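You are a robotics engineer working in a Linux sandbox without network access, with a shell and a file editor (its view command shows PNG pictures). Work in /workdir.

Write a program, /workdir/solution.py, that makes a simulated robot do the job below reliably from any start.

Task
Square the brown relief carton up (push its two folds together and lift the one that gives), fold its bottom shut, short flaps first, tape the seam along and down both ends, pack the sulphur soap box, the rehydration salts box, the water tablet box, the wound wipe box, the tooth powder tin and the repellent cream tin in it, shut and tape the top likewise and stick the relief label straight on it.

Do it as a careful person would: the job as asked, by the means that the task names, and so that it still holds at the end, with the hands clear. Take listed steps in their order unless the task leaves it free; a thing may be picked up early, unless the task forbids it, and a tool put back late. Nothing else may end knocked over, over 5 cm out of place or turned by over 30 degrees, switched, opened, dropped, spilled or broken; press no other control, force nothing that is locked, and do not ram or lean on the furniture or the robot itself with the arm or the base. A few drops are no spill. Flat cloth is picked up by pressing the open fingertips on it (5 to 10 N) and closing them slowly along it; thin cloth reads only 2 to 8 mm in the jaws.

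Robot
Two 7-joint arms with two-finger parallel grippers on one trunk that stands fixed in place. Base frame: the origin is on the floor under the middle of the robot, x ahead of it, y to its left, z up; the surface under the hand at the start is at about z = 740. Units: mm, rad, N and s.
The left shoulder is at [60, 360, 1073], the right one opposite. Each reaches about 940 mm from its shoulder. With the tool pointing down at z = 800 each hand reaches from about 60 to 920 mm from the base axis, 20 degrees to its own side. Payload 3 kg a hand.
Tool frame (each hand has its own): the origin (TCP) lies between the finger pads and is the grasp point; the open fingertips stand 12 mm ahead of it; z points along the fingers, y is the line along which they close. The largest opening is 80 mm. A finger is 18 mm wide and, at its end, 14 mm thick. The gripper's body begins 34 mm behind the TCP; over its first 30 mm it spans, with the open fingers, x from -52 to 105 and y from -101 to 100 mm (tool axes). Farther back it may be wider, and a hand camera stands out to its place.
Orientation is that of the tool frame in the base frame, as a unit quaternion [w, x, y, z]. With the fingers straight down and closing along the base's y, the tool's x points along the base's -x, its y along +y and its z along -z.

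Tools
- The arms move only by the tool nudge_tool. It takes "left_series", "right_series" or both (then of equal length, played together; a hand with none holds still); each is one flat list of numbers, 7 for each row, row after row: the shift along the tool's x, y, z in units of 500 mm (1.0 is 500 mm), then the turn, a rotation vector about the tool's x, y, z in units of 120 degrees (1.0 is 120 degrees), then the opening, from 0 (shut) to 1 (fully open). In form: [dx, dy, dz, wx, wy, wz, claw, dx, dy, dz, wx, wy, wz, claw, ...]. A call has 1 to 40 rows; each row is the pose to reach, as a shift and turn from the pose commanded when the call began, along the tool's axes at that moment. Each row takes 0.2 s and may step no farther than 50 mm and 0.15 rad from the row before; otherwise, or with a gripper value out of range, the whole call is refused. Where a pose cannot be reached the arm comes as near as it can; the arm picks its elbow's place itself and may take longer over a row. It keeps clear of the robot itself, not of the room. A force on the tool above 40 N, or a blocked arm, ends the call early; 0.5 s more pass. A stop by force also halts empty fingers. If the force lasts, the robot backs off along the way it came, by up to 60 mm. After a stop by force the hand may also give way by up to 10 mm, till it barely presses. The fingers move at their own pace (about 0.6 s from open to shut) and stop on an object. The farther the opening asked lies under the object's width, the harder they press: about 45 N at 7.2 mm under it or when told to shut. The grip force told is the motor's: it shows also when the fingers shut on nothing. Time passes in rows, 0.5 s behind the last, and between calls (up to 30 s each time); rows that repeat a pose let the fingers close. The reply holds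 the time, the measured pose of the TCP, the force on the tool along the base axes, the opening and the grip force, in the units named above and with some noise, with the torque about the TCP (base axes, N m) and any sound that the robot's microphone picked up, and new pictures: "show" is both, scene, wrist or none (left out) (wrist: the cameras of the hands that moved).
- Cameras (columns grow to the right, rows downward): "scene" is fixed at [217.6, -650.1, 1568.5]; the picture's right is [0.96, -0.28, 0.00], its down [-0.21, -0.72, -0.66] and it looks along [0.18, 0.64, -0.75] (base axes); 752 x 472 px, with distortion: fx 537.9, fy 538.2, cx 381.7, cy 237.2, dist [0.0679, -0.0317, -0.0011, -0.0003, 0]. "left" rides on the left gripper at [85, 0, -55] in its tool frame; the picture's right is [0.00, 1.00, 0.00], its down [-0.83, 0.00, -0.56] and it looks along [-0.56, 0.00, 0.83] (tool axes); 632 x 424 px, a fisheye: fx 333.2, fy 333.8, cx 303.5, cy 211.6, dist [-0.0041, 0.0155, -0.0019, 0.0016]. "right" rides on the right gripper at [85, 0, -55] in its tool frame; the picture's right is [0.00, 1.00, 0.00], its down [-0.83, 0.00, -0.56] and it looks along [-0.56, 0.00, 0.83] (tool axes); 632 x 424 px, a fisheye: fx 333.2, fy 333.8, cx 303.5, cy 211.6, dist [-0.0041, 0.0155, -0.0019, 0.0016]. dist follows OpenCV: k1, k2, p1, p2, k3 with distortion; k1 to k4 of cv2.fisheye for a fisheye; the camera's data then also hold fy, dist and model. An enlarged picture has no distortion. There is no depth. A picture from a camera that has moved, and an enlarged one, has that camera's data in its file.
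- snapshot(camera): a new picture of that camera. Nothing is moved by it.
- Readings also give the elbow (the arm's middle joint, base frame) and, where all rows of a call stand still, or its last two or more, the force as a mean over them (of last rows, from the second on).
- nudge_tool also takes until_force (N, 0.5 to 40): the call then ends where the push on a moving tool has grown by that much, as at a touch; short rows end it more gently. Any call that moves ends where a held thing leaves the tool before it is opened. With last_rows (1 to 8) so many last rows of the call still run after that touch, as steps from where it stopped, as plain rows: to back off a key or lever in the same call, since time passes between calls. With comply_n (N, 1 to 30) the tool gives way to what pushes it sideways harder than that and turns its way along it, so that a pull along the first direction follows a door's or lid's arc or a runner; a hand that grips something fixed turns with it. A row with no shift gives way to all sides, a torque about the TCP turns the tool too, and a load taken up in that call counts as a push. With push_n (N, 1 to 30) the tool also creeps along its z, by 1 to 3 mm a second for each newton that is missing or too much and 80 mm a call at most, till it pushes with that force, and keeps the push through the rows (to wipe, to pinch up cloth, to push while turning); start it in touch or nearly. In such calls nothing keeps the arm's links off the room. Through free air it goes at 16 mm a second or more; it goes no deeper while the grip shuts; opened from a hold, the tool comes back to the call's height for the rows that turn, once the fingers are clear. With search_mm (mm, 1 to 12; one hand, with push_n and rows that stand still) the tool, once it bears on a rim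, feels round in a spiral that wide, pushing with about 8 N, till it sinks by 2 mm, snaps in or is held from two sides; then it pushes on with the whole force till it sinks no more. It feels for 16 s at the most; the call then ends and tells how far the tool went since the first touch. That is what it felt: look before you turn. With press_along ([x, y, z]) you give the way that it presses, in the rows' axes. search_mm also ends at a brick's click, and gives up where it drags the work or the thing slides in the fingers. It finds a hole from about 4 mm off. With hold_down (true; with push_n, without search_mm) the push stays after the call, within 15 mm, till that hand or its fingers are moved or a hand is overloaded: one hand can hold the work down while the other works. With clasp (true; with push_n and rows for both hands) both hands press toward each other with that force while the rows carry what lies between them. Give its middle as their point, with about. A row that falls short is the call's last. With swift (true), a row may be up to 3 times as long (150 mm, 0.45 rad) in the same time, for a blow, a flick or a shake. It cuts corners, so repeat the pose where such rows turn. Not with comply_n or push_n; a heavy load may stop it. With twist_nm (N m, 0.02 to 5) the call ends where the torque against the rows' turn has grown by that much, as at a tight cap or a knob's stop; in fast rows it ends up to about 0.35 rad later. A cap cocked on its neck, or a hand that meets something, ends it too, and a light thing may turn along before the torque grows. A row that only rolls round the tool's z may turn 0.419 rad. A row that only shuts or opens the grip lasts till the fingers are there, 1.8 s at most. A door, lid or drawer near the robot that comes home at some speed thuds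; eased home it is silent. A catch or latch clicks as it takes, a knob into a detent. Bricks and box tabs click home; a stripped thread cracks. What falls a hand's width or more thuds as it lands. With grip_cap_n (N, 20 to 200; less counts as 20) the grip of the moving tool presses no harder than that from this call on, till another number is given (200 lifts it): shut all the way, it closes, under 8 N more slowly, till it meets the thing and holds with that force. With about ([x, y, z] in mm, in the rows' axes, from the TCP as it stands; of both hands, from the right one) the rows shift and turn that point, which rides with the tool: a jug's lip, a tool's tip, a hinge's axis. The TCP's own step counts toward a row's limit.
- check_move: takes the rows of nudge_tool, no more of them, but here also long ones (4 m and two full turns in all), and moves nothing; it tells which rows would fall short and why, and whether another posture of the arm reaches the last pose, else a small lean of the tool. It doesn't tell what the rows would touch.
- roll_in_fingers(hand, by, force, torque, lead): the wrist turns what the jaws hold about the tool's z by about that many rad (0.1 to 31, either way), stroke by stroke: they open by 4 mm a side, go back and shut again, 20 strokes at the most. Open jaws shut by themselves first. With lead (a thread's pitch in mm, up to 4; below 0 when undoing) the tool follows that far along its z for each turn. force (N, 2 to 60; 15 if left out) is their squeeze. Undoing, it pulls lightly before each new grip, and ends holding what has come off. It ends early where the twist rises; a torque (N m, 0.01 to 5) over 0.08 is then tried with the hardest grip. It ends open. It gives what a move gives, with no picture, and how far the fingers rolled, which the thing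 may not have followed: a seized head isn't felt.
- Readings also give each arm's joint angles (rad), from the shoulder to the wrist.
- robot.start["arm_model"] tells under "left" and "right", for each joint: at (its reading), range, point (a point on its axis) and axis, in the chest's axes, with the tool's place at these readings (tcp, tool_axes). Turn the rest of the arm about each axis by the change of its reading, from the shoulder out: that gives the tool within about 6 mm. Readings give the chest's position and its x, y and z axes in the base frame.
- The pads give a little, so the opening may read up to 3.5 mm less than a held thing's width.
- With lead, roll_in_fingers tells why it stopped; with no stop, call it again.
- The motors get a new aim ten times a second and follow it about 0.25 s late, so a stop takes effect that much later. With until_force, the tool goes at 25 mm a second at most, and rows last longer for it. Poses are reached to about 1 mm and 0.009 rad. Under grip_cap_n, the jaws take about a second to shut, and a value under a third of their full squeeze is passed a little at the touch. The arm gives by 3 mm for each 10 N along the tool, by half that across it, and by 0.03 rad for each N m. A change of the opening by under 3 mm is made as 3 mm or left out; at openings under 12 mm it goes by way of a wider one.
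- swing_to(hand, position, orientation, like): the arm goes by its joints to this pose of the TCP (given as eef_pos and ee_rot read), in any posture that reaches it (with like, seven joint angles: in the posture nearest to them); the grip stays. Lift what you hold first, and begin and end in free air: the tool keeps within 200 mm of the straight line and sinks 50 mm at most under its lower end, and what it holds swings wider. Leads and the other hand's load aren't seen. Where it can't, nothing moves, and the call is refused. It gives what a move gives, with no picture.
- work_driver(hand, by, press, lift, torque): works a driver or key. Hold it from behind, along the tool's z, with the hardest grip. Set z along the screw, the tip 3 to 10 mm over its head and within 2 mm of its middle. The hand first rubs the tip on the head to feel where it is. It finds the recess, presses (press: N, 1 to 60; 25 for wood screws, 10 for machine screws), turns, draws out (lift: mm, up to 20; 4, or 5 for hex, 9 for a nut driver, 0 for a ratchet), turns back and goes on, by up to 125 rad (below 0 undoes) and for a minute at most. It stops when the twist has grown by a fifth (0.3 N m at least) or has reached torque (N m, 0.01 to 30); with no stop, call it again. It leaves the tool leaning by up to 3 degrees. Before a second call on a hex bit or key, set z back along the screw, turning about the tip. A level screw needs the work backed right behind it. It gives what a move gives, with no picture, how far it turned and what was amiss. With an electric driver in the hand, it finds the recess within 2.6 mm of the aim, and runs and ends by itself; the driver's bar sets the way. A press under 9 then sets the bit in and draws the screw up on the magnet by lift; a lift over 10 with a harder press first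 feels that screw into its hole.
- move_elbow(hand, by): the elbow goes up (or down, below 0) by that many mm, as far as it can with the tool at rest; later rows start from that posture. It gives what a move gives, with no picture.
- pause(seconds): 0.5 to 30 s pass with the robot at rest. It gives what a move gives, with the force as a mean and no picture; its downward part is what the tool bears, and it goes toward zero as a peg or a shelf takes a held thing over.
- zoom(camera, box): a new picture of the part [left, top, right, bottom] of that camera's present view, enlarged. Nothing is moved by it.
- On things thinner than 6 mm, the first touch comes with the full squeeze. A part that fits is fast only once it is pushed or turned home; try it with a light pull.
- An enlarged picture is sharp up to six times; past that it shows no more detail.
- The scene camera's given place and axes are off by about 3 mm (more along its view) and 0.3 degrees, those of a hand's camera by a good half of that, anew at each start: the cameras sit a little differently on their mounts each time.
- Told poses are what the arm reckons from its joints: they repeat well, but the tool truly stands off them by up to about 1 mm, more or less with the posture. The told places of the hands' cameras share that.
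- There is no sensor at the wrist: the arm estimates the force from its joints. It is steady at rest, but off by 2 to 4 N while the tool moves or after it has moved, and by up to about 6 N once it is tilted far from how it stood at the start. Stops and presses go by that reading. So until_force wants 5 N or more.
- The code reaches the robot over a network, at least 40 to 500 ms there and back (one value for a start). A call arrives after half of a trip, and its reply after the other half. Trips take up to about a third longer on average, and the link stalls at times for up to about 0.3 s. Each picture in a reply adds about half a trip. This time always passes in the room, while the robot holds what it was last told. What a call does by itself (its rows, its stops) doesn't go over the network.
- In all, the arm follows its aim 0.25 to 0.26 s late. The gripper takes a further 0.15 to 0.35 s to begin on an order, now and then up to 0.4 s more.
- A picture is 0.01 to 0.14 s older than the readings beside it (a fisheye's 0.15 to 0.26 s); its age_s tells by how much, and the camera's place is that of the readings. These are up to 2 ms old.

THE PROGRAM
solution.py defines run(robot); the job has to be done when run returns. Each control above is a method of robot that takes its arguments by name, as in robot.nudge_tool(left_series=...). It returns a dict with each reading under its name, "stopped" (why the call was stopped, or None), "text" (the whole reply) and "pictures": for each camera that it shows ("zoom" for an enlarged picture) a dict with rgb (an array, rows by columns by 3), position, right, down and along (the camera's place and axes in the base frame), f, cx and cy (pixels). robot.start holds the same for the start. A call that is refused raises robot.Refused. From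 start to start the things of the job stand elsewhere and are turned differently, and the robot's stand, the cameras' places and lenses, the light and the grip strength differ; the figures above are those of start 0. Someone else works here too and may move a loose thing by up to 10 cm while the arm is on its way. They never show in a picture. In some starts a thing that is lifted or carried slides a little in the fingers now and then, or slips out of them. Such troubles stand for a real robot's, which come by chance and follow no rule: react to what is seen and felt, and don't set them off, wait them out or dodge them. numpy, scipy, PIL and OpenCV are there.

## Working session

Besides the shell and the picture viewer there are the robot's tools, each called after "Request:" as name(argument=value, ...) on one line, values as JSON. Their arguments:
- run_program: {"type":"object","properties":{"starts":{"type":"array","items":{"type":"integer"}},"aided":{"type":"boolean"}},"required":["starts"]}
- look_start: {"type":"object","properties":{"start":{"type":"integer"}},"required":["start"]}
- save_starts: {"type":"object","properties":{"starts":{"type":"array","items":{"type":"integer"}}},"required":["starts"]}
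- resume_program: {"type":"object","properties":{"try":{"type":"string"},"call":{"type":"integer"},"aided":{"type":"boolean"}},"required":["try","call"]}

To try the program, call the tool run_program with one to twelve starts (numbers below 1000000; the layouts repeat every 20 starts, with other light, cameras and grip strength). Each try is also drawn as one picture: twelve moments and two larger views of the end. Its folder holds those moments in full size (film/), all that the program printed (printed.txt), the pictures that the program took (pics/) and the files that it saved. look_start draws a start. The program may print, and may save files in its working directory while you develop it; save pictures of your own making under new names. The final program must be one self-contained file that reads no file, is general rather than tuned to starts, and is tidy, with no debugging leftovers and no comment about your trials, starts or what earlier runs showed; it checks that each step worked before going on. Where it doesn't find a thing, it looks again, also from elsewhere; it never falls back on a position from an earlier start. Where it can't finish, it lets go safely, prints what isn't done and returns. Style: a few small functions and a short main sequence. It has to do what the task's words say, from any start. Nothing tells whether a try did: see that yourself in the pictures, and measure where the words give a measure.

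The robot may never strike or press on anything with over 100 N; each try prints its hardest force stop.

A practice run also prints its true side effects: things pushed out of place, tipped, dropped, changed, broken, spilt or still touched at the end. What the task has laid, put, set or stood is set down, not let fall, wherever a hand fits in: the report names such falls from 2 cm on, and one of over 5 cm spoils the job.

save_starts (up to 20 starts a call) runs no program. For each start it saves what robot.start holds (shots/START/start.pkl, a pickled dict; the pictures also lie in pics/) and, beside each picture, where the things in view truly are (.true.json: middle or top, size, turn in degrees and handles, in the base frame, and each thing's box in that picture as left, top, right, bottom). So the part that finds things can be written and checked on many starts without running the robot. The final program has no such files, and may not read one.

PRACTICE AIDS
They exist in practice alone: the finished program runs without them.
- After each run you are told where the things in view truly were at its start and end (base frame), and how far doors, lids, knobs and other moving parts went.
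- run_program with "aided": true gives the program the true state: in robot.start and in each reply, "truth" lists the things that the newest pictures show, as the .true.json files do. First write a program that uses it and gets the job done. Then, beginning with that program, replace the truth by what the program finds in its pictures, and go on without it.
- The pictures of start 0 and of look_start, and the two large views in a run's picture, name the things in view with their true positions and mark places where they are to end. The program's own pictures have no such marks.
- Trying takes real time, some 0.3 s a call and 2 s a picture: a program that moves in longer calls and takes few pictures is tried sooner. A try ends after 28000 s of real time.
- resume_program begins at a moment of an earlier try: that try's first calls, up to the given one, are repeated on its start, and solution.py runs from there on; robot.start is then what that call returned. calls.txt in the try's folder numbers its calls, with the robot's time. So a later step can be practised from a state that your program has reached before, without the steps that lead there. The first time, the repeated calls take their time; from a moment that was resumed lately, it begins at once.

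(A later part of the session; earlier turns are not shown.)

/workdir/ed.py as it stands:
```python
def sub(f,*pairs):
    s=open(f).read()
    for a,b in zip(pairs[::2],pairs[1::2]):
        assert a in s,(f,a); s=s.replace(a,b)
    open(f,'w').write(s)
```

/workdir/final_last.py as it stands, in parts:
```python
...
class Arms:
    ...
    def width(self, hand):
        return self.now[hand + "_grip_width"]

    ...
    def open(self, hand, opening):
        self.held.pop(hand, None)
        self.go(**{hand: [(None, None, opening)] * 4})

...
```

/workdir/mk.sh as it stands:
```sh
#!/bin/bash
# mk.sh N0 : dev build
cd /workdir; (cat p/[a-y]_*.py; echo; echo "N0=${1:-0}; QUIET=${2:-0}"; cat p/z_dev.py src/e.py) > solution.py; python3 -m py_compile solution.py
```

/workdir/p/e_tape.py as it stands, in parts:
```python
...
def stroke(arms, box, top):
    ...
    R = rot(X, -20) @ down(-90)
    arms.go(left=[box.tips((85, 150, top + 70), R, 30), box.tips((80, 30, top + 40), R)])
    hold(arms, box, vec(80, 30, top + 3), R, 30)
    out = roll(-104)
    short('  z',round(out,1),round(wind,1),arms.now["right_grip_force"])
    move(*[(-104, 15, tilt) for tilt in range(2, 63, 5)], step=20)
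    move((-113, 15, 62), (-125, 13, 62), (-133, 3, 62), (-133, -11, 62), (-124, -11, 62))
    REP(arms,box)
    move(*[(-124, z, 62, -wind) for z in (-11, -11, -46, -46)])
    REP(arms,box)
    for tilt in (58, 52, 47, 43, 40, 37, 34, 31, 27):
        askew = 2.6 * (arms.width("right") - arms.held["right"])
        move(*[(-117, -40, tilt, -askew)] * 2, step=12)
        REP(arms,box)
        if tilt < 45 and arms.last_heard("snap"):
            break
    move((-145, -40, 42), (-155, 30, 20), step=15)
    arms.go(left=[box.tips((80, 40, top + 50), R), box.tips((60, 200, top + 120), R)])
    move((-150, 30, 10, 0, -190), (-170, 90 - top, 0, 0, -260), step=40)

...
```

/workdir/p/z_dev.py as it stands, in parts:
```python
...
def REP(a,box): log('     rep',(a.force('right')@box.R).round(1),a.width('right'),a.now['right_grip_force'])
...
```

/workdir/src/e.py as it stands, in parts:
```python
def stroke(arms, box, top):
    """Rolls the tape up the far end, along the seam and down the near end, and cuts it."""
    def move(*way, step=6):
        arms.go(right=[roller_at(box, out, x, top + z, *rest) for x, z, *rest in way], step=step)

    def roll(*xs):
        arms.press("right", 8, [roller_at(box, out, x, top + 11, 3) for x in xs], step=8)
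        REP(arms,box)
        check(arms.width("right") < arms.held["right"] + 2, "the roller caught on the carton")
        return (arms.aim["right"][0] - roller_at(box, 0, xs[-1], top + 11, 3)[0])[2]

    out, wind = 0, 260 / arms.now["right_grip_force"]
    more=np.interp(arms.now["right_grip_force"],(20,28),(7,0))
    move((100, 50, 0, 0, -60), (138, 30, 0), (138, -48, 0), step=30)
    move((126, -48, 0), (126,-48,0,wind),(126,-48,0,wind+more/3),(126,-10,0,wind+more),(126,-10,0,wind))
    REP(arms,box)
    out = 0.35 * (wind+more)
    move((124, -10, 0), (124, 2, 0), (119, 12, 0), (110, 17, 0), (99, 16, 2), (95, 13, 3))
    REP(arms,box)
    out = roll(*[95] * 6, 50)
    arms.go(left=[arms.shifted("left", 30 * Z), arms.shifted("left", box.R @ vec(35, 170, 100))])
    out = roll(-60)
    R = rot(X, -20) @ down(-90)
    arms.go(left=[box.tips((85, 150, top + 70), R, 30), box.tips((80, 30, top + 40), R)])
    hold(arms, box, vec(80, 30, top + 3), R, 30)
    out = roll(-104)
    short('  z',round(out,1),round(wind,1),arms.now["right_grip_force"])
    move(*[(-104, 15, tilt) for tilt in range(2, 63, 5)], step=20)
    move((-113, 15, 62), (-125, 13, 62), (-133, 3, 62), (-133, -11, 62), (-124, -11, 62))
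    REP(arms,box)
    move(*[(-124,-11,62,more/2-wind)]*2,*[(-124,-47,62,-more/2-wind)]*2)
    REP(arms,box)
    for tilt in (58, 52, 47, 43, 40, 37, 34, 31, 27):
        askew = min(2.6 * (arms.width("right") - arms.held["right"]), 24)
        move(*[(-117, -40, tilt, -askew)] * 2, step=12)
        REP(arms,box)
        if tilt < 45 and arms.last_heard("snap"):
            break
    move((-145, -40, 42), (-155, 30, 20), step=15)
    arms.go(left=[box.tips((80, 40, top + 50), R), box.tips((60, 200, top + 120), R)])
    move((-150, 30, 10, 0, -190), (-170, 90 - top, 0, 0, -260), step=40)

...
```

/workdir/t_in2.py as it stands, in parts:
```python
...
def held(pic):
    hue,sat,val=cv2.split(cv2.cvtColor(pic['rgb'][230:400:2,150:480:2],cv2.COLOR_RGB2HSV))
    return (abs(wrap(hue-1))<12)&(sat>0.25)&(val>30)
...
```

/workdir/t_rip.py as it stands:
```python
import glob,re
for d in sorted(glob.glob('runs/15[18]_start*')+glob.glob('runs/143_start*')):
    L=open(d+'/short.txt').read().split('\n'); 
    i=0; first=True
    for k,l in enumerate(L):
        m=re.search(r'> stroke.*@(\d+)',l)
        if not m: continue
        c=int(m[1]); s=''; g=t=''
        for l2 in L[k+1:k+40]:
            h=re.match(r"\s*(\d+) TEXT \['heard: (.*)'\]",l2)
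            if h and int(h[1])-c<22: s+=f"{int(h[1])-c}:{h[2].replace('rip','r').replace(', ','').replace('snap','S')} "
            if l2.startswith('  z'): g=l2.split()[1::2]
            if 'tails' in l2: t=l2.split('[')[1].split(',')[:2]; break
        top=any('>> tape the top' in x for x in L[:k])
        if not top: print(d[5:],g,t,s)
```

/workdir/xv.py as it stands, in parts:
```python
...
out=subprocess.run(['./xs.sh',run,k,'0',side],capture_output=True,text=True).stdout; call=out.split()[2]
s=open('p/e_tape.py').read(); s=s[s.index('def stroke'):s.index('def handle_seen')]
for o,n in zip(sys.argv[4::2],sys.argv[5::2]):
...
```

```bash
cd /workdir && python3 - <<'EOF'
from ed import sub
sub('p/e_tape.py','''    """Rolls the tape up the far end, along the seam and down the near end, and cuts it."""
''','''    """Rolls the tape up the far end, along the seam and down the near end, and cuts it.

    A weak grip presses hard enough on the ends only while the wrist keeps winding on."""
''')
sub('p/e_tape.py','''    out, wind = 0, 260 / arms.now["right_grip_force"]
    move((100, 50, 0, 0, -60), (138, 30, 0), (138, -48, 0), step=30)
    move((126, -48, 0), *[(126, z, 0, wind) for z in (-48, -48, -10, -10)])
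    REP(arms,box)
    out = 0.35 * wind
''','''    grip = arms.now["right_grip_force"]
    out, wind, more = 0, 260 / grip, np.interp(grip, (20, 28), (7, 0))
    move((100, 50, 0, 0, -60), (138, 30, 0), (138, -48, 0), (126, -48, 0), step=30)
    move(*[(126, z, 0, wind + on) for z, on in ((-48, 0), (-48, more / 3), (-10, more), (-10, 0))])
    REP(arms,box)
    out = 0.35 * (wind + more)
''')
sub('p/e_tape.py','''    move((100, 50, 0, 0, -60), (138, 30, 0), (138, -48, 0), (126, -48, 0), step=30)
    move(*[(126''','''    move((100, 50, 0, 0, -60), (138, 30, 0), (138, -48, 0), step=30)
    move((126, -48, 0), *[(126''')
sub('p/e_tape.py','''    move(*[(-124, z, 62, -wind) for z in (-11, -11, -46, -46)])
''','''    move(*[(-124, -11, 62, more / 2 - wind)] * 2, *[(-124, -47, 62, -more / 2 - wind)] * 2)
''')
sub('p/e_tape.py','''askew = 2.6 * (arms.width("right") - arms.held["right"])''','''askew = min(2.6 * (arms.width("right") - arms.held["right"]), 24)''')
EOF
grep -hE "^  z " runs/1[3-6]*/short.txt | awk '{print int($4)}' | sort -n | uniq -c | tr '\n' ' '; for d in runs/1[3-5]*_start*; do g=$(grep -hE "^  z " $d/short.txt 2>/dev/null| head -1 | awk '{print $4}'); [ -n "$g" ] && echo "$g ${d##*start}"; done | sort -n | awk '!s[$2]++' | head -24 | tr '\n' '|'; cp src/full.py src/e.py; ./mk.sh 0 0; cat src/full.py
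```

```text
      8 19       3 20       1 21       7 22       9 23       6 24       5 25       1 26       2 27       4 28       4 29       4 30      10 31      12 32       6 33       3 34       1 35       4 36       8 37       5 38       3 39       2 40       4 41       7 42       7 43       8 44 19.5 339|19.8 327|20.7 331|22.5 322|22.8 235|22.9 44|23.1 58|23.2 325|23.6 49|23.9 30|24.0 276|24.7 57|25.0 250|25.0 41|25.3 39|26.1 38|27.2 55|28.0 36|28.1 25|29.5 242|29.5 337|29.7 34|30.9 323|31.4 107|def main(a):
    b=Bench(a); dump(b); steps(a,b)
```

Request:
run_program(starts=[339,327,331,322,44,58,325,30,1003,1008], aided=true)

```text
start 339: the program ran to its end; ended at 1101 s after 495 calls; force stops 0; side effects: none; picture: runs/173_start339/film.png
truly, at the start (base frame, mm): brown relief carton middle [601.0, -200.0, 742.0], turned -100.0 degrees; sulphur soap box middle [514.0, -3.0, 754.0], turned -74.0 degrees; brown relief carton inside top [562.0, -193.0, 838.0], turned -100.0 degrees; rehydration salts box middle [614.0, -23.0, 756.0], turned -97.0 degrees; water tablet box middle [674.0, 210.0, 752.0], turned 104.0 degrees; wound wipe box middle [609.0, 98.0, 755.0], turned -24.0 degrees; tooth powder tin middle [481.0, 86.0, 757.0], turned -2.0 degrees; repellent cream tin middle [803.0, 138.0, 754.0], turned 15.0 degrees; relief label middle [744.0, 12.0, 815.0], turned -100.0 degrees; brown relief carton back wall middle [566.0, -387.0, 752.0], turned to 178.0 degrees (shut 90.0, open 0.0); brown relief carton right wall middle [564.0, -402.0, 745.0], turned to 2.0 degrees (shut 90.0, open 0.0); label feeder middle [772.0, 7.0, 777.0], turned -100.0 degrees; brown relief carton back top flap middle [659.0, -404.0, 752.0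], turned to 0.0 degrees (shut 90.0, open 0.0); brown relief carton back bottom flap middle [474.0, -370.0, 752.0], turned to 0.0 degrees (shut 90.0, open 0.0); brown relief carton right top flap middle [652.0, -418.0, 745.0], turned to -0.0 degrees (shut 90.0, open 0.0); brown relief carton right bottom flap middle [475.0, -385.0, 745.0], turned to -0.0 degrees (shut 90.0, open 0.0)
truly, at the end (base frame, mm): brown relief carton middle [589.0, -121.0, 787.0], turned -23.0 degrees; relief label middle [570.0, -170.0, 835.0], turned -114.0 degrees; brown relief carton left top flap middle [492.0, -185.0, 829.0], turned to 89.9 degrees (shut 90.0, open 0.0); brown relief carton back top flap middle [531.0, -254.0, 833.0], turned to 90.0 degrees (shut 90.0, open 0.0); brown relief carton front top flap middle [570.0, -165.0, 833.0], turned to 90.1 degrees (shut 90.0, open 0.0); brown relief carton right top flap middle [609.0, -235.0, 829.0], turned to 89.9 degrees (shut 90.0, open 0.0)
truly, parts that move: brown relief carton back wall turns from 90 (shut) to 0 (open) degrees: 178 at the start, 45.4 to 178 on the way, 89.8 at the end; brown relief carton right wall turns from 90 (shut) to 0 (open) degrees: 2 at the start, 2 to 134.6 on the way, 90.2 at the end; brown relief carton back top flap turns from 90 (shut) to 0 (open) degrees: 0 at the start, -98.8 to 90.3 on the way, 90 at the end; brown relief carton back bottom flap turns from 90 (shut) to 0 (open) degrees: 0 at the start, 0 to 90.3 on the way, 90 at the end; brown relief carton right top flap turns from 90 (shut) to 0 (open) degrees: -0 at the start, -0 to 101.9 on the way, 89.9 at the end; brown relief carton right bottom flap turns from 90 (shut) to 0 (open) degrees: -0 at the start, -0 to 146.1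 on the way, 89.8 at the end; brown relief carton left bottom flap turns from 90 (shut) to 0 (open) degrees: 0 at the start, 0 to 146.7 on the way, 89.8 at the end; brown relief carton front bottom flap turns from 90 (shut) to 0 (open) degrees: 0 at the start, 0 to 90.3 on the way, 90 at the end

start 327: the program ran to its end; ended at 1042 s after 405 calls; force stops 0; side effects: none; picture: runs/173_start327/film.png
truly, at the start (base frame, mm): brown relief carton middle [403.0, -85.0, 742.0], turned -90.0 degrees; sulphur soap box middle [428.0, 329.0, 754.0], turned 153.0 degrees; brown relief carton inside top [363.0, -85.0, 838.0], turned -90.0 degrees; rehydration salts box middle [383.0, 220.0, 756.0], turned -88.0 degrees; water tablet box middle [270.0, 140.0, 752.0], turned -107.0 degrees; wound wipe box middle [401.0, 85.0, 755.0], turned -57.0 degrees; tooth powder tin middle [337.0, 305.0, 757.0], turned 45.0 degrees; repellent cream tin middle [646.0, 223.0, 754.0], turned 97.0 degrees; relief label middle [516.0, 116.0, 815.0], turned -90.0 degrees; carton leaflet middle [757.0, -180.0, 873.0], turned -90.0 degrees; brown relief carton left top flap middle [493.0, -70.0, 749.0], turned to 0.0 degrees (shut 90.0, open 0.0); brown relief carton front top flap middle [497.0, -85.0, 742.0], turned to 0.0 degrees (shut 90.0, open 0.0); brown relief carton back top flap middle [497.0, -275.0, 752.0], turned to 0.0 degrees (shut 90.0, open 0.0); brown relief carton left wall middle [403.0, -70.0, 749.0], turned to 2.0 degrees (shut 90.0, open 0.0); brown relief carton right top flap middle [493.0, -290.0, 745.0], turned to -0.0 degrees (shut 90.0, open 0.0); label feeder middle [544.0, 116.0, 777.0], turned -90.0 degrees
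truly, at the end (base frame, mm): brown relief carton middle [527.0, -160.0, 787.0], turned -24.0 degrees; relief label middle [513.0, -208.0, 835.0], turned -114.0 degrees; brown relief carton left top flap middle [429.0, -223.0, 829.0], turned to 89.9 degrees (shut 90.0, open 0.0); brown relief carton back top flap middle [468.0, -293.0, 833.0], turned to 89.9 degrees (shut 90.0, open 0.0); brown relief carton front top flap middle [507.0, -204.0, 833.0], turned to 90.2 degrees (shut 90.0, open 0.0); brown relief carton right top flap middle [546.0, -274.0, 829.0], turned to 89.9 degrees (shut 90.0, open 0.0)
truly, parts that move: brown relief carton left top flap turns from 90 (shut) to 0 (open) degrees: 0 at the start, 0 to 104.3 on the way, 89.9 at the end; brown relief carton front top flap turns from 90 (shut) to 0 (open) degrees: 0 at the start, -99.4 to 91 on the way, 90.2 at the end; brown relief carton back top flap turns from 90 (shut) to 0 (open) degrees: 0 at the start, -99.2 to 90.3 on the way, 89.9 at the end; brown relief carton left wall turns from 90 (shut) to 0 (open) degrees: 2 at the start, 2 to 134.5 on the way, 89.8 at the end; brown relief carton right top flap turns from 90 (shut) to 0 (open) degrees: -0 at the start, -0 to 104.6 on the way, 89.9 at the end; brown relief carton back wall turns from 90 (shut) to 0 (open) degrees: 178 at the start, 45.5 to 178 on the way, 90.2 at the end; brown relief carton right wall turns from 90 (shut) to 0 (open) degrees: 2 at the start, 2 to 134.5 on the way, 89.8 at the end; brown relief carton back bottom flap turns from 90 (shut) to 0 (open) degrees: 0 at the start, 0 to 90.3 on the way, 90 at the end

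start 331: the program ran to its end; ended at 1032 s after 421 calls; force stops 0; side effects: none; picture: runs/173_start331/film.png
truly, at the start (base frame, mm): brown relief carton middle [376.0, -173.0, 742.0], turned -92.0 degrees; sulphur soap box middle [291.0, 48.0, 754.0], turned -173.0 degrees; brown relief carton inside top [336.0, -172.0, 838.0], turned -92.0 degrees; rehydration salts box middle [373.0, 207.0, 756.0], turned 99.0 degrees; water tablet box middle [249.0, 248.0, 752.0], turned 87.0 degrees; wound wipe box middle [373.0, 17.0, 755.0], turned 89.0 degrees; tooth powder tin middle [618.0, 247.0, 757.0], turned 124.0 degrees; repellent cream tin middle [496.0, 250.0, 754.0], turned 163.0 degrees; relief label middle [516.0, 66.0, 815.0], turned -90.0 degrees; label feeder middle [544.0, 66.0, 777.0], turned -90.0 degrees; carton leaflet middle [757.0, -230.0, 873.0], turned -90.0 degrees; brown relief carton left top flap middle [466.0, -160.0, 749.0], turned to 0.0 degrees (shut 90.0, open 0.0); brown relief carton front top flap middle [470.0, -176.0, 742.0], turned to 0.0 degrees (shut 90.0, open 0.0); brown relief carton left wall middle [376.0, -158.0, 749.0], turned to 2.0 degrees (shut 90.0, open 0.0); brown relief carton back top flap middle [465.0, -365.0, 752.0], turned to 0.0 degrees (shut 90.0, open 0.0); brown relief carton right top flap middle [460.0, -380.0, 745.0], turned to -0.0 degrees (shut 90.0, open 0.0)
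truly, at the end (base frame, mm): brown relief carton middle [497.0, -166.0, 787.0], turned -24.0 degrees; relief label middle [475.0, -214.0, 835.0], turned -115.0 degrees; brown relief carton left top flap middle [398.0, -228.0, 829.0], turned to 89.9 degrees (shut 90.0, open 0.0); brown relief carton back top flap middle [435.0, -297.0, 833.0], turned to 90.0 degrees (shut 90.0, open 0.0); brown relief carton front top flap middle [477.0, -210.0, 833.0], turned to 90.2 degrees (shut 90.0, open 0.0); brown relief carton right top flap middle [514.0, -279.0, 829.0], turned to 89.9 degrees (shut 90.0, open 0.0)
truly, parts that move: brown relief carton left top flap turns from 90 (shut) to 0 (open) degrees: 0 at the start, 0 to 100.7 on the way, 89.9 at the end; brown relief carton front top flap turns from 90 (shut) to 0 (open) degrees: 0 at the start, -98.7 to 90.6 on the way, 90.2 at the end; brown relief carton left wall turns from 90 (shut) to 0 (open) degrees: 2 at the start, 2 to 135 on the way, 90.8 at the end; brown relief carton back top flap turns from 90 (shut) to 0 (open) degrees: 0 at the start, -98.4 to 90.2 on the way, 90 at the end; brown relief carton right top flap turns from 90 (shut) to 0 (open) degrees: -0 at the start, -0 to 100.3 on the way, 89.9 at the end; brown relief carton back wall turns from 90 (shut) to 0 (open) degrees: 178 at the start, 45 to 178 on the way, 89.2 at the end; brown relief carton right wall turns from 90 (shut) to 0 (open) degrees: 2 at the start, 2 to 135 on the way, 90.8 at the end; brown relief carton back bottom flap turns from 90 (shut) to 0 (open) degrees: 0 at the start, 0 to 90.3 on the way, 90 at the end

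start 322: the program ran to its end; ended at 1119 s after 435 calls; force stops 0; side effects: none; picture: runs/173_start322/film.png
truly, at the start (base frame, mm): brown relief carton middle [474.0, -235.0, 742.0], turned -77.0 degrees; sulphur soap box middle [457.0, 142.0, 754.0], turned 134.0 degrees; brown relief carton inside top [435.0, -243.0, 838.0], turned -77.0 degrees; rehydration salts box middle [481.0, 11.0, 756.0], turned -164.0 degrees; water tablet box middle [581.0, 120.0, 752.0], turned 178.0 degrees; wound wipe box middle [442.0, -72.0, 755.0], turned -174.0 degrees; tooth powder tin middle [666.0, 91.0, 757.0], turned -93.0 degrees; repellent cream tin middle [728.0, 169.0, 754.0], turned -162.0 degrees; relief label middle [655.0, -25.0, 815.0], turned -92.0 degrees; label feeder middle [683.0, -25.0, 777.0], turned -92.0 degrees; brown relief carton back wall middle [516.0, -420.0, 752.0], turned to 178.0 degrees (shut 90.0, open 0.0); brown relief carton back top flap middle [607.0, -399.0, 752.0], turned to 0.0 degrees (shut 90.0, open 0.0); brown relief carton right wall middle [519.0, -435.0, 745.0], turned to 2.0 degrees (shut 90.0, open 0.0); brown relief carton right top flap middle [607.0, -415.0, 745.0], turned to -0.0 degrees (shut 90.0, open 0.0); brown relief carton back bottom flap middle [424.0, -440.0, 752.0], turned to 0.0 degrees (shut 90.0, open 0.0); brown relief carton right bottom flap middle [431.0, -454.0, 745.0], turned to -0.0 degrees (shut 90.0, open 0.0)
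truly, at the end (base frame, mm): brown relief carton middle [531.0, -174.0, 787.0], turned -23.0 degrees; relief label middle [517.0, -222.0, 835.0], turned -114.0 degrees; brown relief carton left top flap middle [434.0, -238.0, 829.0], turned to 89.9 degrees (shut 90.0, open 0.0); brown relief carton back top flap middle [474.0, -307.0, 833.0], turned to 89.9 degrees (shut 90.0, open 0.0); brown relief carton front top flap middle [512.0, -218.0, 833.0], turned to 90.2 degrees (shut 90.0, open 0.0); brown relief carton right top flap middle [552.0, -288.0, 829.0], turned to 89.9 degrees (shut 90.0, open 0.0)
truly, parts that move: brown relief carton back wall turns from 90 (shut) to 0 (open) degrees: 178 at the start, 45.4 to 178 on the way, 89.8 at the end; brown relief carton back top flap turns from 90 (shut) to 0 (open) degrees: 0 at the start, -99.6 to 90.2 on the way, 89.9 at the end; brown relief carton right wall turns from 90 (shut) to 0 (open) degrees: 2 at the start, 2 to 134.6 on the way, 90.2 at the end; brown relief carton right top flap turns from 90 (shut) to 0 (open) degrees: -0 at the start, -0 to 99 on the way, 89.9 at the end; brown relief carton back bottom flap turns from 90 (shut) to 0 (open) degrees: 0 at the start, 0 to 90.3 on the way, 90 at the end; brown relief carton right bottom flap turns from 90 (shut) to 0 (open) degrees: -0 at the start, -0 to 145.5 on the way, 89.8 at the end; brown relief carton front bottom flap turns from 90 (shut) to 0 (open) degrees: 0 at the start, -0.1 to 90.3 on the way, 90 at the end; brown relief carton left top flap turns from 90 (shut) to 0 (open) degrees: 0 at the start, 0 to 99.9 on the way, 89.9 at the end

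start 44: the program ran to its end; ended at 1905 s after 1042 calls; force stops 0; side effects: relief cream on the floor; picture: runs/173_start44/film.png
truly, at the start (base frame, mm): brown relief carton middle [419.0, -103.0, 742.0], turned -78.0 degrees; sulphur soap box middle [507.0, 180.0, 754.0], turned 135.0 degrees; brown relief carton inside top [380.0, -111.0, 838.0], turned -78.0 degrees; rehydration salts box middle [381.0, 215.0, 756.0], turned 175.0 degrees; water tablet box middle [541.0, 299.0, 752.0], turned 54.0 degrees; wound wipe box middle [458.0, 77.0, 755.0], turned 129.0 degrees; tooth powder tin middle [673.0, 247.0, 757.0], turned -121.0 degrees; repellent cream tin middle [759.0, 245.0, 754.0], turned -87.0 degrees; relief label middle [639.0, 122.0, 815.0], turned -83.0 degrees; label feeder middle [667.0, 125.0, 777.0], turned -83.0 degrees; carton leaflet middle [894.0, -75.0, 873.0], turned -96.0 degrees; brown relief carton back top flap middle [549.0, -270.0, 752.0], turned to 0.0 degrees (shut 90.0, open 0.0); brown relief carton right top flap middle [548.0, -286.0, 745.0], turned to -0.0 degrees (shut 90.0, open 0.0); brown relief carton front top flap middle [511.0, -84.0, 742.0], turned to 0.0 degrees (shut 90.0, open 0.0); brown relief carton left top flap middle [504.0, -70.0, 749.0], turned to 0.0 degrees (shut 90.0, open 0.0); brown relief carton back wall middle [457.0, -289.0, 752.0], turned to 178.0 degrees (shut 90.0, open 0.0)
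truly, at the end (base frame, mm): brown relief carton middle [446.0, -131.0, 787.0], turned 33.0 degrees; sulphur soap box middle [439.0, -199.0, 761.0], turned 33.0 degrees; brown relief carton inside top [499.0, -212.0, 748.0], turned 33.0 degrees; rehydration salts box middle [512.0, -151.0, 763.0], turned -146.0 degrees; water tablet box middle [440.0, -202.0, 787.0], turned 34.0 degrees; wound wipe box middle [563.0, -226.0, 762.0], turned -146.0 degrees; tooth powder tin middle [673.0, 247.0, 757.0], turned -121.0 degrees; relief label middle [639.0, 122.0, 815.0], turned -83.0 degrees; brown relief carton back top flap middle [577.0, -326.0, 858.0], turned to -58.7 degrees (shut 90.0, open 0.0); brown relief carton left top flap middle [406.0, -273.0, 877.0], turned to -0.0 degrees (shut 90.0, open 0.0); red tape gun middle [526.0, -688.0, 769.0], turned 0.0 degrees; brown relief carton back wall middle [554.0, -292.0, 788.0], turned to 90.9 degrees (shut 90.0, open 0.0); brown relief carton left wall middle [407.0, -273.0, 788.0], turned to 89.1 degrees (shut 90.0, open 0.0); label feeder middle [667.0, 125.0, 777.0], turned -83.0 degrees; brown relief carton front top flap middle [423.0, -97.0, 858.0], turned to -59.1 degrees (shut 90.0, open 0.0)
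truly, parts that move: brown relief carton back top flap turns from 90 (shut) to 0 (open) degrees: 0 at the start, -98.7 to 3.3 on the way, -58.7 at the end; brown relief carton right top flap turns from 90 (shut) to 0 (open) degrees: -0 at the start, -0 to 0.2 on the way, 0.2 at the end; brown relief carton front top flap turns from 90 (shut) to 0 (open) degrees: 0 at the start, -98.9 to 1.8 on the way, -59.1 at the end; brown relief carton left top flap turns from 90 (shut) to 0 (open) degrees: 0 at the start, 0 to 0 on the way, -0 at the end; brown relief carton back wall turns from 90 (shut) to 0 (open) degrees: 178 at the start, 45 to 178 on the way, 90.9 at the end; brown relief carton back bottom flap turns from 90 (shut) to 0 (open) degrees: 0 at the start, 0 to 90.3 on the way, 89.9 at the end; brown relief carton right bottom flap turns from 90 (shut) to 0 (open) degrees: -0 at the start, -0 to 145.9 on the way, 89.8 at the end; brown relief carton right wall turns from 90 (shut) to 0 (open) degrees: 2 at the start, 2 to 135 on the way, 89.1 at the end
Trying again: something slipped out of the right hand
Trying again: the tape does not lie as it should
Trying again: the repellent cream tin is nowhere to be seen
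Trying again: the repellent cream tin is nowhere to be seen
Trying again: the repellent cream tin is nowhere to be seen
Trying again: the repellent cream tin is nowhere to be seen
Trying again: the repellent cream tin is nowhere to be seen
Trying again: the repellent cream tin is nowhere to be seen
Trying again: the repellent cream tin is nowhere to be seen

start 58: the program ran to its end; ended at 1143 s after 449 calls; force stops 0; side effects: none; picture: runs/173_start58/film.png
truly, at the start (base frame, mm): brown relief carton middle [528.0, -201.0, 742.0], turned -65.0 degrees; sulphur soap box middle [488.0, 115.0, 754.0], turned 52.0 degrees; brown relief carton inside top [492.0, -217.0, 838.0], turned -65.0 degrees; rehydration salts box middle [755.0, 233.0, 756.0], turned 175.0 degrees; water tablet box middle [507.0, 254.0, 752.0], turned 73.0 degrees; wound wipe box middle [603.0, 31.0, 755.0], turned -162.0 degrees; tooth powder tin middle [610.0, 198.0, 757.0], turned -156.0 degrees; repellent cream tin middle [790.0, 125.0, 754.0], turned 9.0 degrees; relief label middle [716.0, 16.0, 815.0], turned -90.0 degrees; brown relief carton left wall middle [521.0, -187.0, 749.0], turned to 2.0 degrees (shut 90.0, open 0.0); brown relief carton left top flap middle [603.0, -149.0, 749.0], turned to 0.0 degrees (shut 90.0, open 0.0); brown relief carton front top flap middle [613.0, -162.0, 742.0], turned to 0.0 degrees (shut 90.0, open 0.0); label feeder middle [744.0, 16.0, 777.0], turned -90.0 degrees; brown relief carton back wall middle [606.0, -373.0, 752.0], turned to 178.0 degrees (shut 90.0, open 0.0); brown relief carton left bottom flap middle [439.0, -224.0, 749.0], turned to 0.0 degrees (shut 90.0, open 0.0); brown relief carton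 back top flap middle [692.0, -334.0, 752.0], turned to 0.0 degrees (shut 90.0, open 0.0)
truly, at the end (base frame, mm): brown relief carton middle [570.0, -127.0, 787.0], turned -23.0 degrees; relief label middle [549.0, -174.0, 835.0], turned -113.0 degrees; brown relief carton back top flap middle [514.0, -261.0, 833.0], turned to 89.9 degrees (shut 90.0, open 0.0); brown relief carton left top flap middle [474.0, -192.0, 829.0], turned to 89.9 degrees (shut 90.0, open 0.0); brown relief carton front top flap middle [552.0, -171.0, 833.0], turned to 90.1 degrees (shut 90.0, open 0.0); brown relief carton right top flap middle [592.0, -241.0, 829.0], turned to 89.9 degrees (shut 90.0, open 0.0)
truly, parts that move: brown relief carton left wall turns from 90 (shut) to 0 (open) degrees: 2 at the start, 2 to 135 on the way, 90 at the end; brown relief carton left top flap turns from 90 (shut) to 0 (open) degrees: 0 at the start, 0 to 102.6 on the way, 89.9 at the end; brown relief carton front top flap turns from 90 (shut) to 0 (open) degrees: 0 at the start, -104.6 to 90.9 on the way, 90.1 at the end; brown relief carton back wall turns from 90 (shut) to 0 (open) degrees: 178 at the start, 45 to 178 on the way, 90.1 at the end; brown relief carton left bottom flap turns from 90 (shut) to 0 (open) degrees: 0 at the start, 0 to 146.9 on the way, 89.8 at the end; brown relief carton back top flap turns from 90 (shut) to 0 (open) degrees: 0 at the start, -98.4 to 90.2 on the way, 89.9 at the end; brown relief carton back bottom flap turns from 90 (shut) to 0 (open) degrees: 0 at the start, 0 to 90.2 on the way, 90 at the end; brown relief carton right bottom flap turns from 90 (shut) to 0 (open) degrees: -0 at the start, -0 to 146.5 on the way, 89.8 at the end

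start 325: the program ran to its end; ended at 1154 s after 434 calls; force stops 0; side effects: none; picture: runs/173_start325/film.png
truly, at the start (base frame, mm): brown relief carton middle [608.0, -55.0, 742.0], turned -125.0 degrees; sulphur soap box middle [443.0, 136.0, 754.0], turned -124.0 degrees; brown relief carton inside top [575.0, -33.0, 838.0], turned -125.0 degrees; rehydration salts box middle [575.0, 217.0, 756.0], turned 3.0 degrees; water tablet box middle [455.0, 316.0, 752.0], turned -93.0 degrees; wound wipe box middle [586.0, 325.0, 755.0], turned 127.0 degrees; tooth powder tin middle [568.0, 133.0, 757.0], turned -81.0 degrees; repellent cream tin middle [714.0, 349.0, 754.0], turned 38.0 degrees; relief label middle [682.0, 170.0, 815.0], turned -87.0 degrees; brown relief carton back wall middle [500.0, -211.0, 752.0], turned to 178.0 degrees (shut 90.0, open 0.0); brown relief carton back top flap middle [577.0, -265.0, 752.0], turned to 0.0 degrees (shut 90.0, open 0.0); brown relief carton right wall middle [491.0, -224.0, 745.0], turned to 2.0 degrees (shut 90.0, open 0.0); brown relief carton right top flap middle [565.0, -275.0, 745.0], turned to -0.0 degrees (shut 90.0, open 0.0); brown relief carton back bottom flap middle [422.0, -158.0, 752.0], turned to 0.0 degrees (shut 90.0, open 0.0); brown relief carton left wall middle [616.0, -43.0, 749.0], turned to 2.0 degrees (shut 90.0, open 0.0); brown relief carton right bottom flap middle [417.0, -173.0, 745.0], turned to -0.0 degrees (shut 90.0, open 0.0)
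truly, at the end (base frame, mm): brown relief carton middle [533.0, -90.0, 787.0], turned -23.0 degrees; relief label middle [512.0, -137.0, 835.0], turned -114.0 degrees; brown relief carton back top flap middle [472.0, -222.0, 833.0], turned to 89.9 degrees (shut 90.0, open 0.0); brown relief carton left top flap middle [434.0, -153.0, 829.0], turned to 89.9 degrees (shut 90.0, open 0.0); brown relief carton front top flap middle [514.0, -134.0, 833.0], turned to 90.1 degrees (shut 90.0, open 0.0); brown relief carton right top flap middle [552.0, -202.0, 829.0], turned to 89.9 degrees (shut 90.0, open 0.0)
truly, parts that move: brown relief carton back wall turns from 90 (shut) to 0 (open) degrees: 178 at the start, 45 to 178 on the way, 89.1 at the end; brown relief carton back top flap turns from 90 (shut) to 0 (open) degrees: 0 at the start, -99.3 to 90.2 on the way, 89.9 at the end; brown relief carton right wall turns from 90 (shut) to 0 (open) degrees: 2 at the start, 2 to 135 on the way, 90.9 at the end; brown relief carton right top flap turns from 90 (shut) to 0 (open) degrees: -0 at the start, -0 to 101.3 on the way, 89.9 at the end; brown relief carton back bottom flap turns from 90 (shut) to 0 (open) degrees: 0 at the start, 0 to 90.3 on the way, 90 at the end; brown relief carton left wall turns from 90 (shut) to 0 (open) degrees: 2 at the start, 2 to 135 on the way, 90.9 at the end; brown relief carton right bottom flap turns from 90 (shut) to 0 (open) degrees: -0 at the start, -0 to 146.5 on the way, 89.8 at the end; brown relief carton left bottom flap turns from 90 (shut) to 0 (open) degrees: 0 at the start, 0 to 146.4 on the way, 89.8 at the end

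start 30: the program ran to its end; ended at 1027 s after 431 calls; force stops 0; side effects: none; picture: runs/173_start30/film.png
truly, at the start (base frame, mm): brown relief carton middle [463.0, -233.0, 742.0], turned -61.0 degrees; sulphur soap box middle [334.0, -41.0, 754.0], turned 179.0 degrees; brown relief carton inside top [428.0, -253.0, 838.0], turned -61.0 degrees; rehydration salts box middle [566.0, 240.0, 756.0], turned 114.0 degrees; water tablet box middle [351.0, 184.0, 752.0], turned 132.0 degrees; wound wipe box middle [458.0, 172.0, 755.0], turned -92.0 degrees; tooth powder tin middle [400.0, 43.0, 757.0], turned -89.0 degrees; repellent cream tin middle [672.0, 155.0, 754.0], turned 103.0 degrees; relief label middle [586.0, 12.0, 815.0], turned -82.0 degrees; label feeder middle [613.0, 16.0, 777.0], turned -82.0 degrees; brown relief carton back bottom flap middle [473.0, -445.0, 752.0], turned to 0.0 degrees (shut 90.0, open 0.0); brown relief carton back wall middle [555.0, -399.0, 752.0], turned to 178.0 degrees (shut 90.0, open 0.0); brown relief carton right bottom flap middle [484.0, -456.0, 745.0], turned to -0.0 degrees (shut 90.0, open 0.0); brown relief carton left bottom flap middle [377.0, -264.0, 749.0], turned to 0.0 degrees (shut 90.0, open 0.0); brown relief carton left wall middle [455.0, -220.0, 749.0], turned to 2.0 degrees (shut 90.0, open 0.0); brown relief carton front bottom flap middle [381.0, -279.0, 742.0], turned to 0.0 degrees (shut 90.0, open 0.0)
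truly, at the end (base frame, mm): brown relief carton middle [492.0, -169.0, 787.0], turned -22.0 degrees; relief label middle [476.0, -217.0, 835.0], turned -113.0 degrees; brown relief carton back top flap middle [438.0, -304.0, 833.0], turned to 90.0 degrees (shut 90.0, open 0.0); brown relief carton left top flap middle [397.0, -234.0, 829.0], turned to 89.9 degrees (shut 90.0, open 0.0); brown relief carton front top flap middle [473.0, -213.0, 833.0], turned to 90.2 degrees (shut 90.0, open 0.0); brown relief carton right top flap middle [514.0, -283.0, 829.0], turned to 89.9 degrees (shut 90.0, open 0.0)
truly, parts that move: brown relief carton back bottom flap turns from 90 (shut) to 0 (open) degrees: 0 at the start, 0 to 90.3 on the way, 90 at the end; brown relief carton back wall turns from 90 (shut) to 0 (open) degrees: 178 at the start, 45.9 to 178 on the way, 90.5 at the end; brown relief carton right bottom flap turns from 90 (shut) to 0 (open) degrees: -0 at the start, -0 to 145.8 on the way, 89.8 at the end; brown relief carton left bottom flap turns from 90 (shut) to 0 (open) degrees: 0 at the start, 0 to 146.9 on the way, 89.8 at the end; brown relief carton left wall turns from 90 (shut) to 0 (open) degrees: 2 at the start, 2 to 134.1 on the way, 89.5 at the end; brown relief carton front bottom flap turns from 90 (shut) to 0 (open) degrees: 0 at the start, 0 to 90.3 on the way, 90 at the end; brown relief carton back top flap turns from 90 (shut) to 0 (open) degrees: 0 at the start, -99 to 90.3 on the way, 90 at the end; brown relief carton left top flap turns from 90 (shut) to 0 (open) degrees: 0 at the start, 0 to 103.9 on the way, 89.9 at the end

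start 1003: the program ran to its end; ended at 1097 s after 451 calls; force stops 0; side effects: none; picture: runs/173_start1003/film.png
truly, at the start (base frame, mm): brown relief carton middle [403.0, -85.0, 742.0], turned -90.0 degrees; sulphur soap box middle [290.0, 134.0, 754.0], turned 53.0 degrees; brown relief carton inside top [363.0, -85.0, 838.0], turned -90.0 degrees; rehydration salts box middle [424.0, 316.0, 756.0], turned 82.0 degrees; water tablet box middle [286.0, 251.0, 752.0], turned -121.0 degrees; wound wipe box middle [397.0, 193.0, 755.0], turned 33.0 degrees; tooth powder tin middle [543.0, 265.0, 757.0], turned -21.0 degrees; repellent cream tin middle [629.0, 251.0, 754.0], turned -128.0 degrees; relief label middle [516.0, 116.0, 815.0], turned -90.0 degrees; brown relief carton left top flap middle [493.0, -70.0, 749.0], turned to 0.0 degrees (shut 90.0, open 0.0); brown relief carton front top flap middle [497.0, -85.0, 742.0], turned to 0.0 degrees (shut 90.0, open 0.0); brown relief carton left wall middle [403.0, -70.0, 749.0], turned to 2.0 degrees (shut 90.0, open 0.0); label feeder middle [544.0, 116.0, 777.0], turned -90.0 degrees; brown relief carton back top flap middle [497.0, -275.0, 752.0], turned to 0.0 degrees (shut 90.0, open 0.0); carton leaflet middle [757.0, -180.0, 873.0], turned -90.0 degrees; brown relief carton left bottom flap middle [313.0, -70.0, 749.0], turned to 0.0 degrees (shut 90.0, open 0.0)
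truly, at the end (base frame, mm): brown relief carton middle [510.0, -161.0, 787.0], turned -23.0 degrees; relief label middle [494.0, -210.0, 835.0], turned -114.0 degrees; brown relief carton left top flap middle [412.0, -225.0, 829.0], turned to 89.9 degrees (shut 90.0, open 0.0); brown relief carton back top flap middle [451.0, -294.0, 833.0], turned to 89.9 degrees (shut 90.0, open 0.0); brown relief carton front top flap middle [491.0, -206.0, 833.0], turned to 90.1 degrees (shut 90.0, open 0.0); brown relief carton right top flap middle [529.0, -275.0, 829.0], turned to 89.9 degrees (shut 90.0, open 0.0)
truly, parts that move: brown relief carton left top flap turns from 90 (shut) to 0 (open) degrees: 0 at the start, 0 to 102.7 on the way, 89.9 at the end; brown relief carton front top flap turns from 90 (shut) to 0 (open) degrees: 0 at the start, -98.9 to 90.7 on the way, 90.1 at the end; brown relief carton left wall turns from 90 (shut) to 0 (open) degrees: 2 at the start, 2 to 134.3 on the way, 90.3 at the end; brown relief carton back top flap turns from 90 (shut) to 0 (open) degrees: 0 at the start, -99.8 to 90.2 on the way, 89.9 at the end; brown relief carton left bottom flap turns from 90 (shut) to 0 (open) degrees: 0 at the start, 0 to 146.7 on the way, 89.8 at the end; brown relief carton back wall turns from 90 (shut) to 0 (open) degrees: 178 at the start, 45.7 to 178 on the way, 89.7 at the end; brown relief carton back bottom flap turns from 90 (shut) to 0 (open) degrees: 0 at the start, 0 to 90.3 on the way, 90 at the end; brown relief carton right wall turns from 90 (shut) to 0 (open) degrees: 2 at the start, 2 to 91.5 on the way, 90.3 at the end

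start 1008: the program ran to its end; ended at 1204 s after 493 calls; force stops 0; side effects: none; picture: runs/173_start1008/film.png
truly, at the start (base frame, mm): brown relief carton middle [403.0, -235.0, 742.0], turned -90.0 degrees; sulphur soap box middle [279.0, -74.0, 754.0], turned 87.0 degrees; brown relief carton inside top [363.0, -235.0, 838.0], turned -90.0 degrees; rehydration salts box middle [400.0, 62.0, 756.0], turned -102.0 degrees; water tablet box middle [271.0, 114.0, 752.0], turned 140.0 degrees; wound wipe box middle [604.0, 161.0, 755.0], turned -171.0 degrees; tooth powder tin middle [418.0, 173.0, 757.0], turned -168.0 degrees; repellent cream tin middle [504.0, 170.0, 754.0], turned 111.0 degrees; relief label middle [516.0, -34.0, 815.0], turned -90.0 degrees; label feeder middle [544.0, -34.0, 777.0], turned -90.0 degrees; carton leaflet middle [757.0, -330.0, 873.0], turned -90.0 degrees; brown relief carton back top flap middle [497.0, -425.0, 752.0], turned to 0.0 degrees (shut 90.0, open 0.0); brown relief carton left top flap middle [493.0, -220.0, 749.0], turned to 0.0 degrees (shut 90.0, open 0.0); brown relief carton front top flap middle [497.0, -235.0, 742.0], turned to 0.0 degrees (shut 90.0, open 0.0); brown relief carton right top flap middle [493.0, -440.0, 745.0], turned to -0.0 degrees (shut 90.0, open 0.0); brown relief carton back wall middle [403.0, -425.0, 752.0], turned to 178.0 degrees (shut 90.0, open 0.0)
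truly, at the end (base frame, mm): brown relief carton middle [490.0, -205.0, 787.0], turned -23.0 degrees; relief label middle [476.0, -254.0, 835.0], turned -114.0 degrees; brown relief carton back top flap middle [431.0, -338.0, 833.0], turned to 89.9 degrees (shut 90.0, open 0.0); brown relief carton left top flap middle [392.0, -269.0, 829.0], turned to 89.9 degrees (shut 90.0, open 0.0); brown relief carton front top flap middle [471.0, -250.0, 833.0], turned to 90.2 degrees (shut 90.0, open 0.0); brown relief carton right top flap middle [510.0, -319.0, 829.0], turned to 89.9 degrees (shut 90.0, open 0.0)
truly, parts that move: brown relief carton back top flap turns from 90 (shut) to 0 (open) degrees: 0 at the start, -99.9 to 90.2 on the way, 89.9 at the end; brown relief carton left top flap turns from 90 (shut) to 0 (open) degrees: 0 at the start, 0 to 100.9 on the way, 89.9 at the end; brown relief carton front top flap turns from 90 (shut) to 0 (open) degrees: 0 at the start, -99.6 to 90.7 on the way, 90.2 at the end; brown relief carton right top flap turns from 90 (shut) to 0 (open) degrees: -0 at the start, -0 to 102 on the way, 89.9 at the end; brown relief carton back wall turns from 90 (shut) to 0 (open) degrees: 178 at the start, 45 to 178 on the way, 89.4 at the end; brown relief carton right wall turns from 90 (shut) to 0 (open) degrees: 2 at the start, 2 to 135 on the way, 90.6 at the end; brown relief carton back bottom flap turns from 90 (shut) to 0 (open) degrees: 0 at the start, 0 to 90.2 on the way, 90 at the end; brown relief carton right bottom flap turns from 90 (shut) to 0 (open) degrees: -0 at the start, -0 to 144.1 on the way, 89.8 at the end
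```

```bash
cd /workdir && python3 - <<'EOF'
import re
s=open('t_rip.py').read().replace("glob.glob('runs/15[18]_start*')+glob.glob('runs/143_start*')","glob.glob('runs/173_start*')").replace("if not top: print","print")
exec(s)
EOF
L=runs/173_start44/short.txt; n=$(grep -n "thud" $L | tail -1 | cut -d: -f1); sed -n "$((n-12)),$((n+10))p" $L | cut -c1-220
```

```text
173_start1003 ['-1.3', '42.0'] ['64', ' 63'] 2:rr 4:rr 6:rr 10:r 12:r 13:r 17:S 
173_start1003 ['-1.7', '42.0'] ['58', ' 71'] 2:rr 4:rr 6:rr 10:r 12:r 13:r 14:SrSr 15:SrSr 17:S 
173_start1008 ['2.6', '25.1'] ['62', ' 62'] 2:rr 4:rr 6:rr 10:r 12:r 13:r 17:S 
173_start1008 ['-0.2', '24.6'] ['90', ' 90'] 2:rr 4:rr 6:rr 10:r 12:r 13:rSr 17:S 
173_start30 ['3.0', '23.9'] ['64', ' 64'] 2:rr 4:rr 6:rr 10:r 13:rr 17:S 
173_start30 ['1.9', '23.8'] ['28', ' 58'] 2:rr 4:rr 6:rr 10:r 12:r 13:rSr 17:S 
173_start322 ['5.0', '22.9'] ['63', ' 63'] 2:rr 4:rr 6:rr 10:r 12:r 13:r 17:S 
173_start322 ['5.0', '22.6'] ['68', ' 90'] 2:rSr 4:rr 6:rr 10:r 13:rrSr 16:SrSr 17:S 
173_start325 ['4.7', '22.6'] ['60', ' 60'] 2:rr 4:rr 6:rr 10:r 13:rr 17:S 
173_start325 ['3.9', '23.2'] ['18', ' 89'] 2:rSrr 4:rr 6:rr 10:r 13:rrSr 15:Sr 16:SrSr 17:S 
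173_start327 ['6.4', '20.0'] ['61', ' 62'] 2:rr 4:rr 6:rr 10:r 12:r 13:r 17:S 
173_start327 ['5.0', '20.0'] ['90', ' 90'] 2:rSrSrr 4:rrr 6:rr 10:r 13:rSr 17:S 
173_start331 ['5.6', '21.6'] ['65', ' 64'] 2:rr 4:rr 6:rr 10:r 13:rr 17:S 
173_start331 ['3.5', '21.1'] ['22', ' 74'] 2:rSrSr 4:rr 6:rr 10:r 13:rrSr 17:S 
173_start339 ['5.1', '20.1'] ['66', ' 62'] 2:rr 4:rr 6:rr 10:r 13:rr 16:S 
173_start339 ['4.9', '20.1'] ['33', ' 64'] 2:rSrSrr 4:rr 6:rr 10:r 13:rSr 14:r 15:r 17:S 
173_start44 ['4.0', '23.1'] ['64', ' 60'] 2:rr 4:rr 6:rr 10:r 13:rr 17:S 
173_start58 ['5.7', '23.1'] ['64', ' 60'] 2:rr 4:rr 6:rr 10:r 12:r 13:r 17:S 
173_start58 ['4.1', '22.4'] ['68', ' 62'] 2:rSrSrr 4:rr 6:rr 10:r 13:rrSr 17:S 
> stow @391 rehydration salts box left
  fit@398 salts (514,-150,34.4)  0.92 | [512,-151,763] y-146 t0
> grab @398 water tablet box
  fit@402 water (541,298,53.3)  0.90 | [541,299,752] y54 t0
> stow @405 water tablet box left
  fit@412 water (437,-204,33.4)  0.85 | [440,-202,787] y34 t0
> grab @412 repellent cream tin
MOVED 416 carton leaflet [19.  2.  0.  5.]
  fit@416 repellent (759,245,10.4)  0.91 | [759,245,754] y-87 t0
> stow @419 repellent cream tin left
421[1018]S l[612,-138,1010] F[-1,-1,-1] q[0.8,0.7,-0.1,1.3,0.0,1.2,0.8] (left hand): the held thing left the tool; the commanded pose is now the measured one
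   421 TEXT ['heard: thud', 'stopped (left hand): the held thing left the tool; the commanded pose is now the measured one']
   422 TEXT ['heard: thud, thud']
> relocate @422 repellent cream tin
  fit@434 repellent (613,94,110.9) [101] 0.61 3128 | [-653,-457,25] y-147 t89
  fit@434 repellent (630,92,-15.9) [93] 0.63 3165 | [-653,-457,25] y-147 t89
  fit@436 carton (500,-212,34.1) [0, -61, 1, -62, 1] 0.91 | C[446,-131,787] y33 t90 I[499,-212,748] ftf -59 ktf -59
> grab @436 repellent cream tin
  fit@443 repellent (654,125,8.4)  0.00 | [-653,-457,25] y-147 t89
> relocate @443 repellent cream tin
  fit@455 repellent (642,144,109.3) [38] 0.20 -477 | [-653,-457,25] y-147 t89
  fit@455 repellent (670,105,74.6) [-5] 0.20 -381 | [-653,-457,25] y-147 t89
  fit@467 repellent (1131,79,9.4) [-453] 0.00 0 | [-653,-457,25] y-147 t89
```

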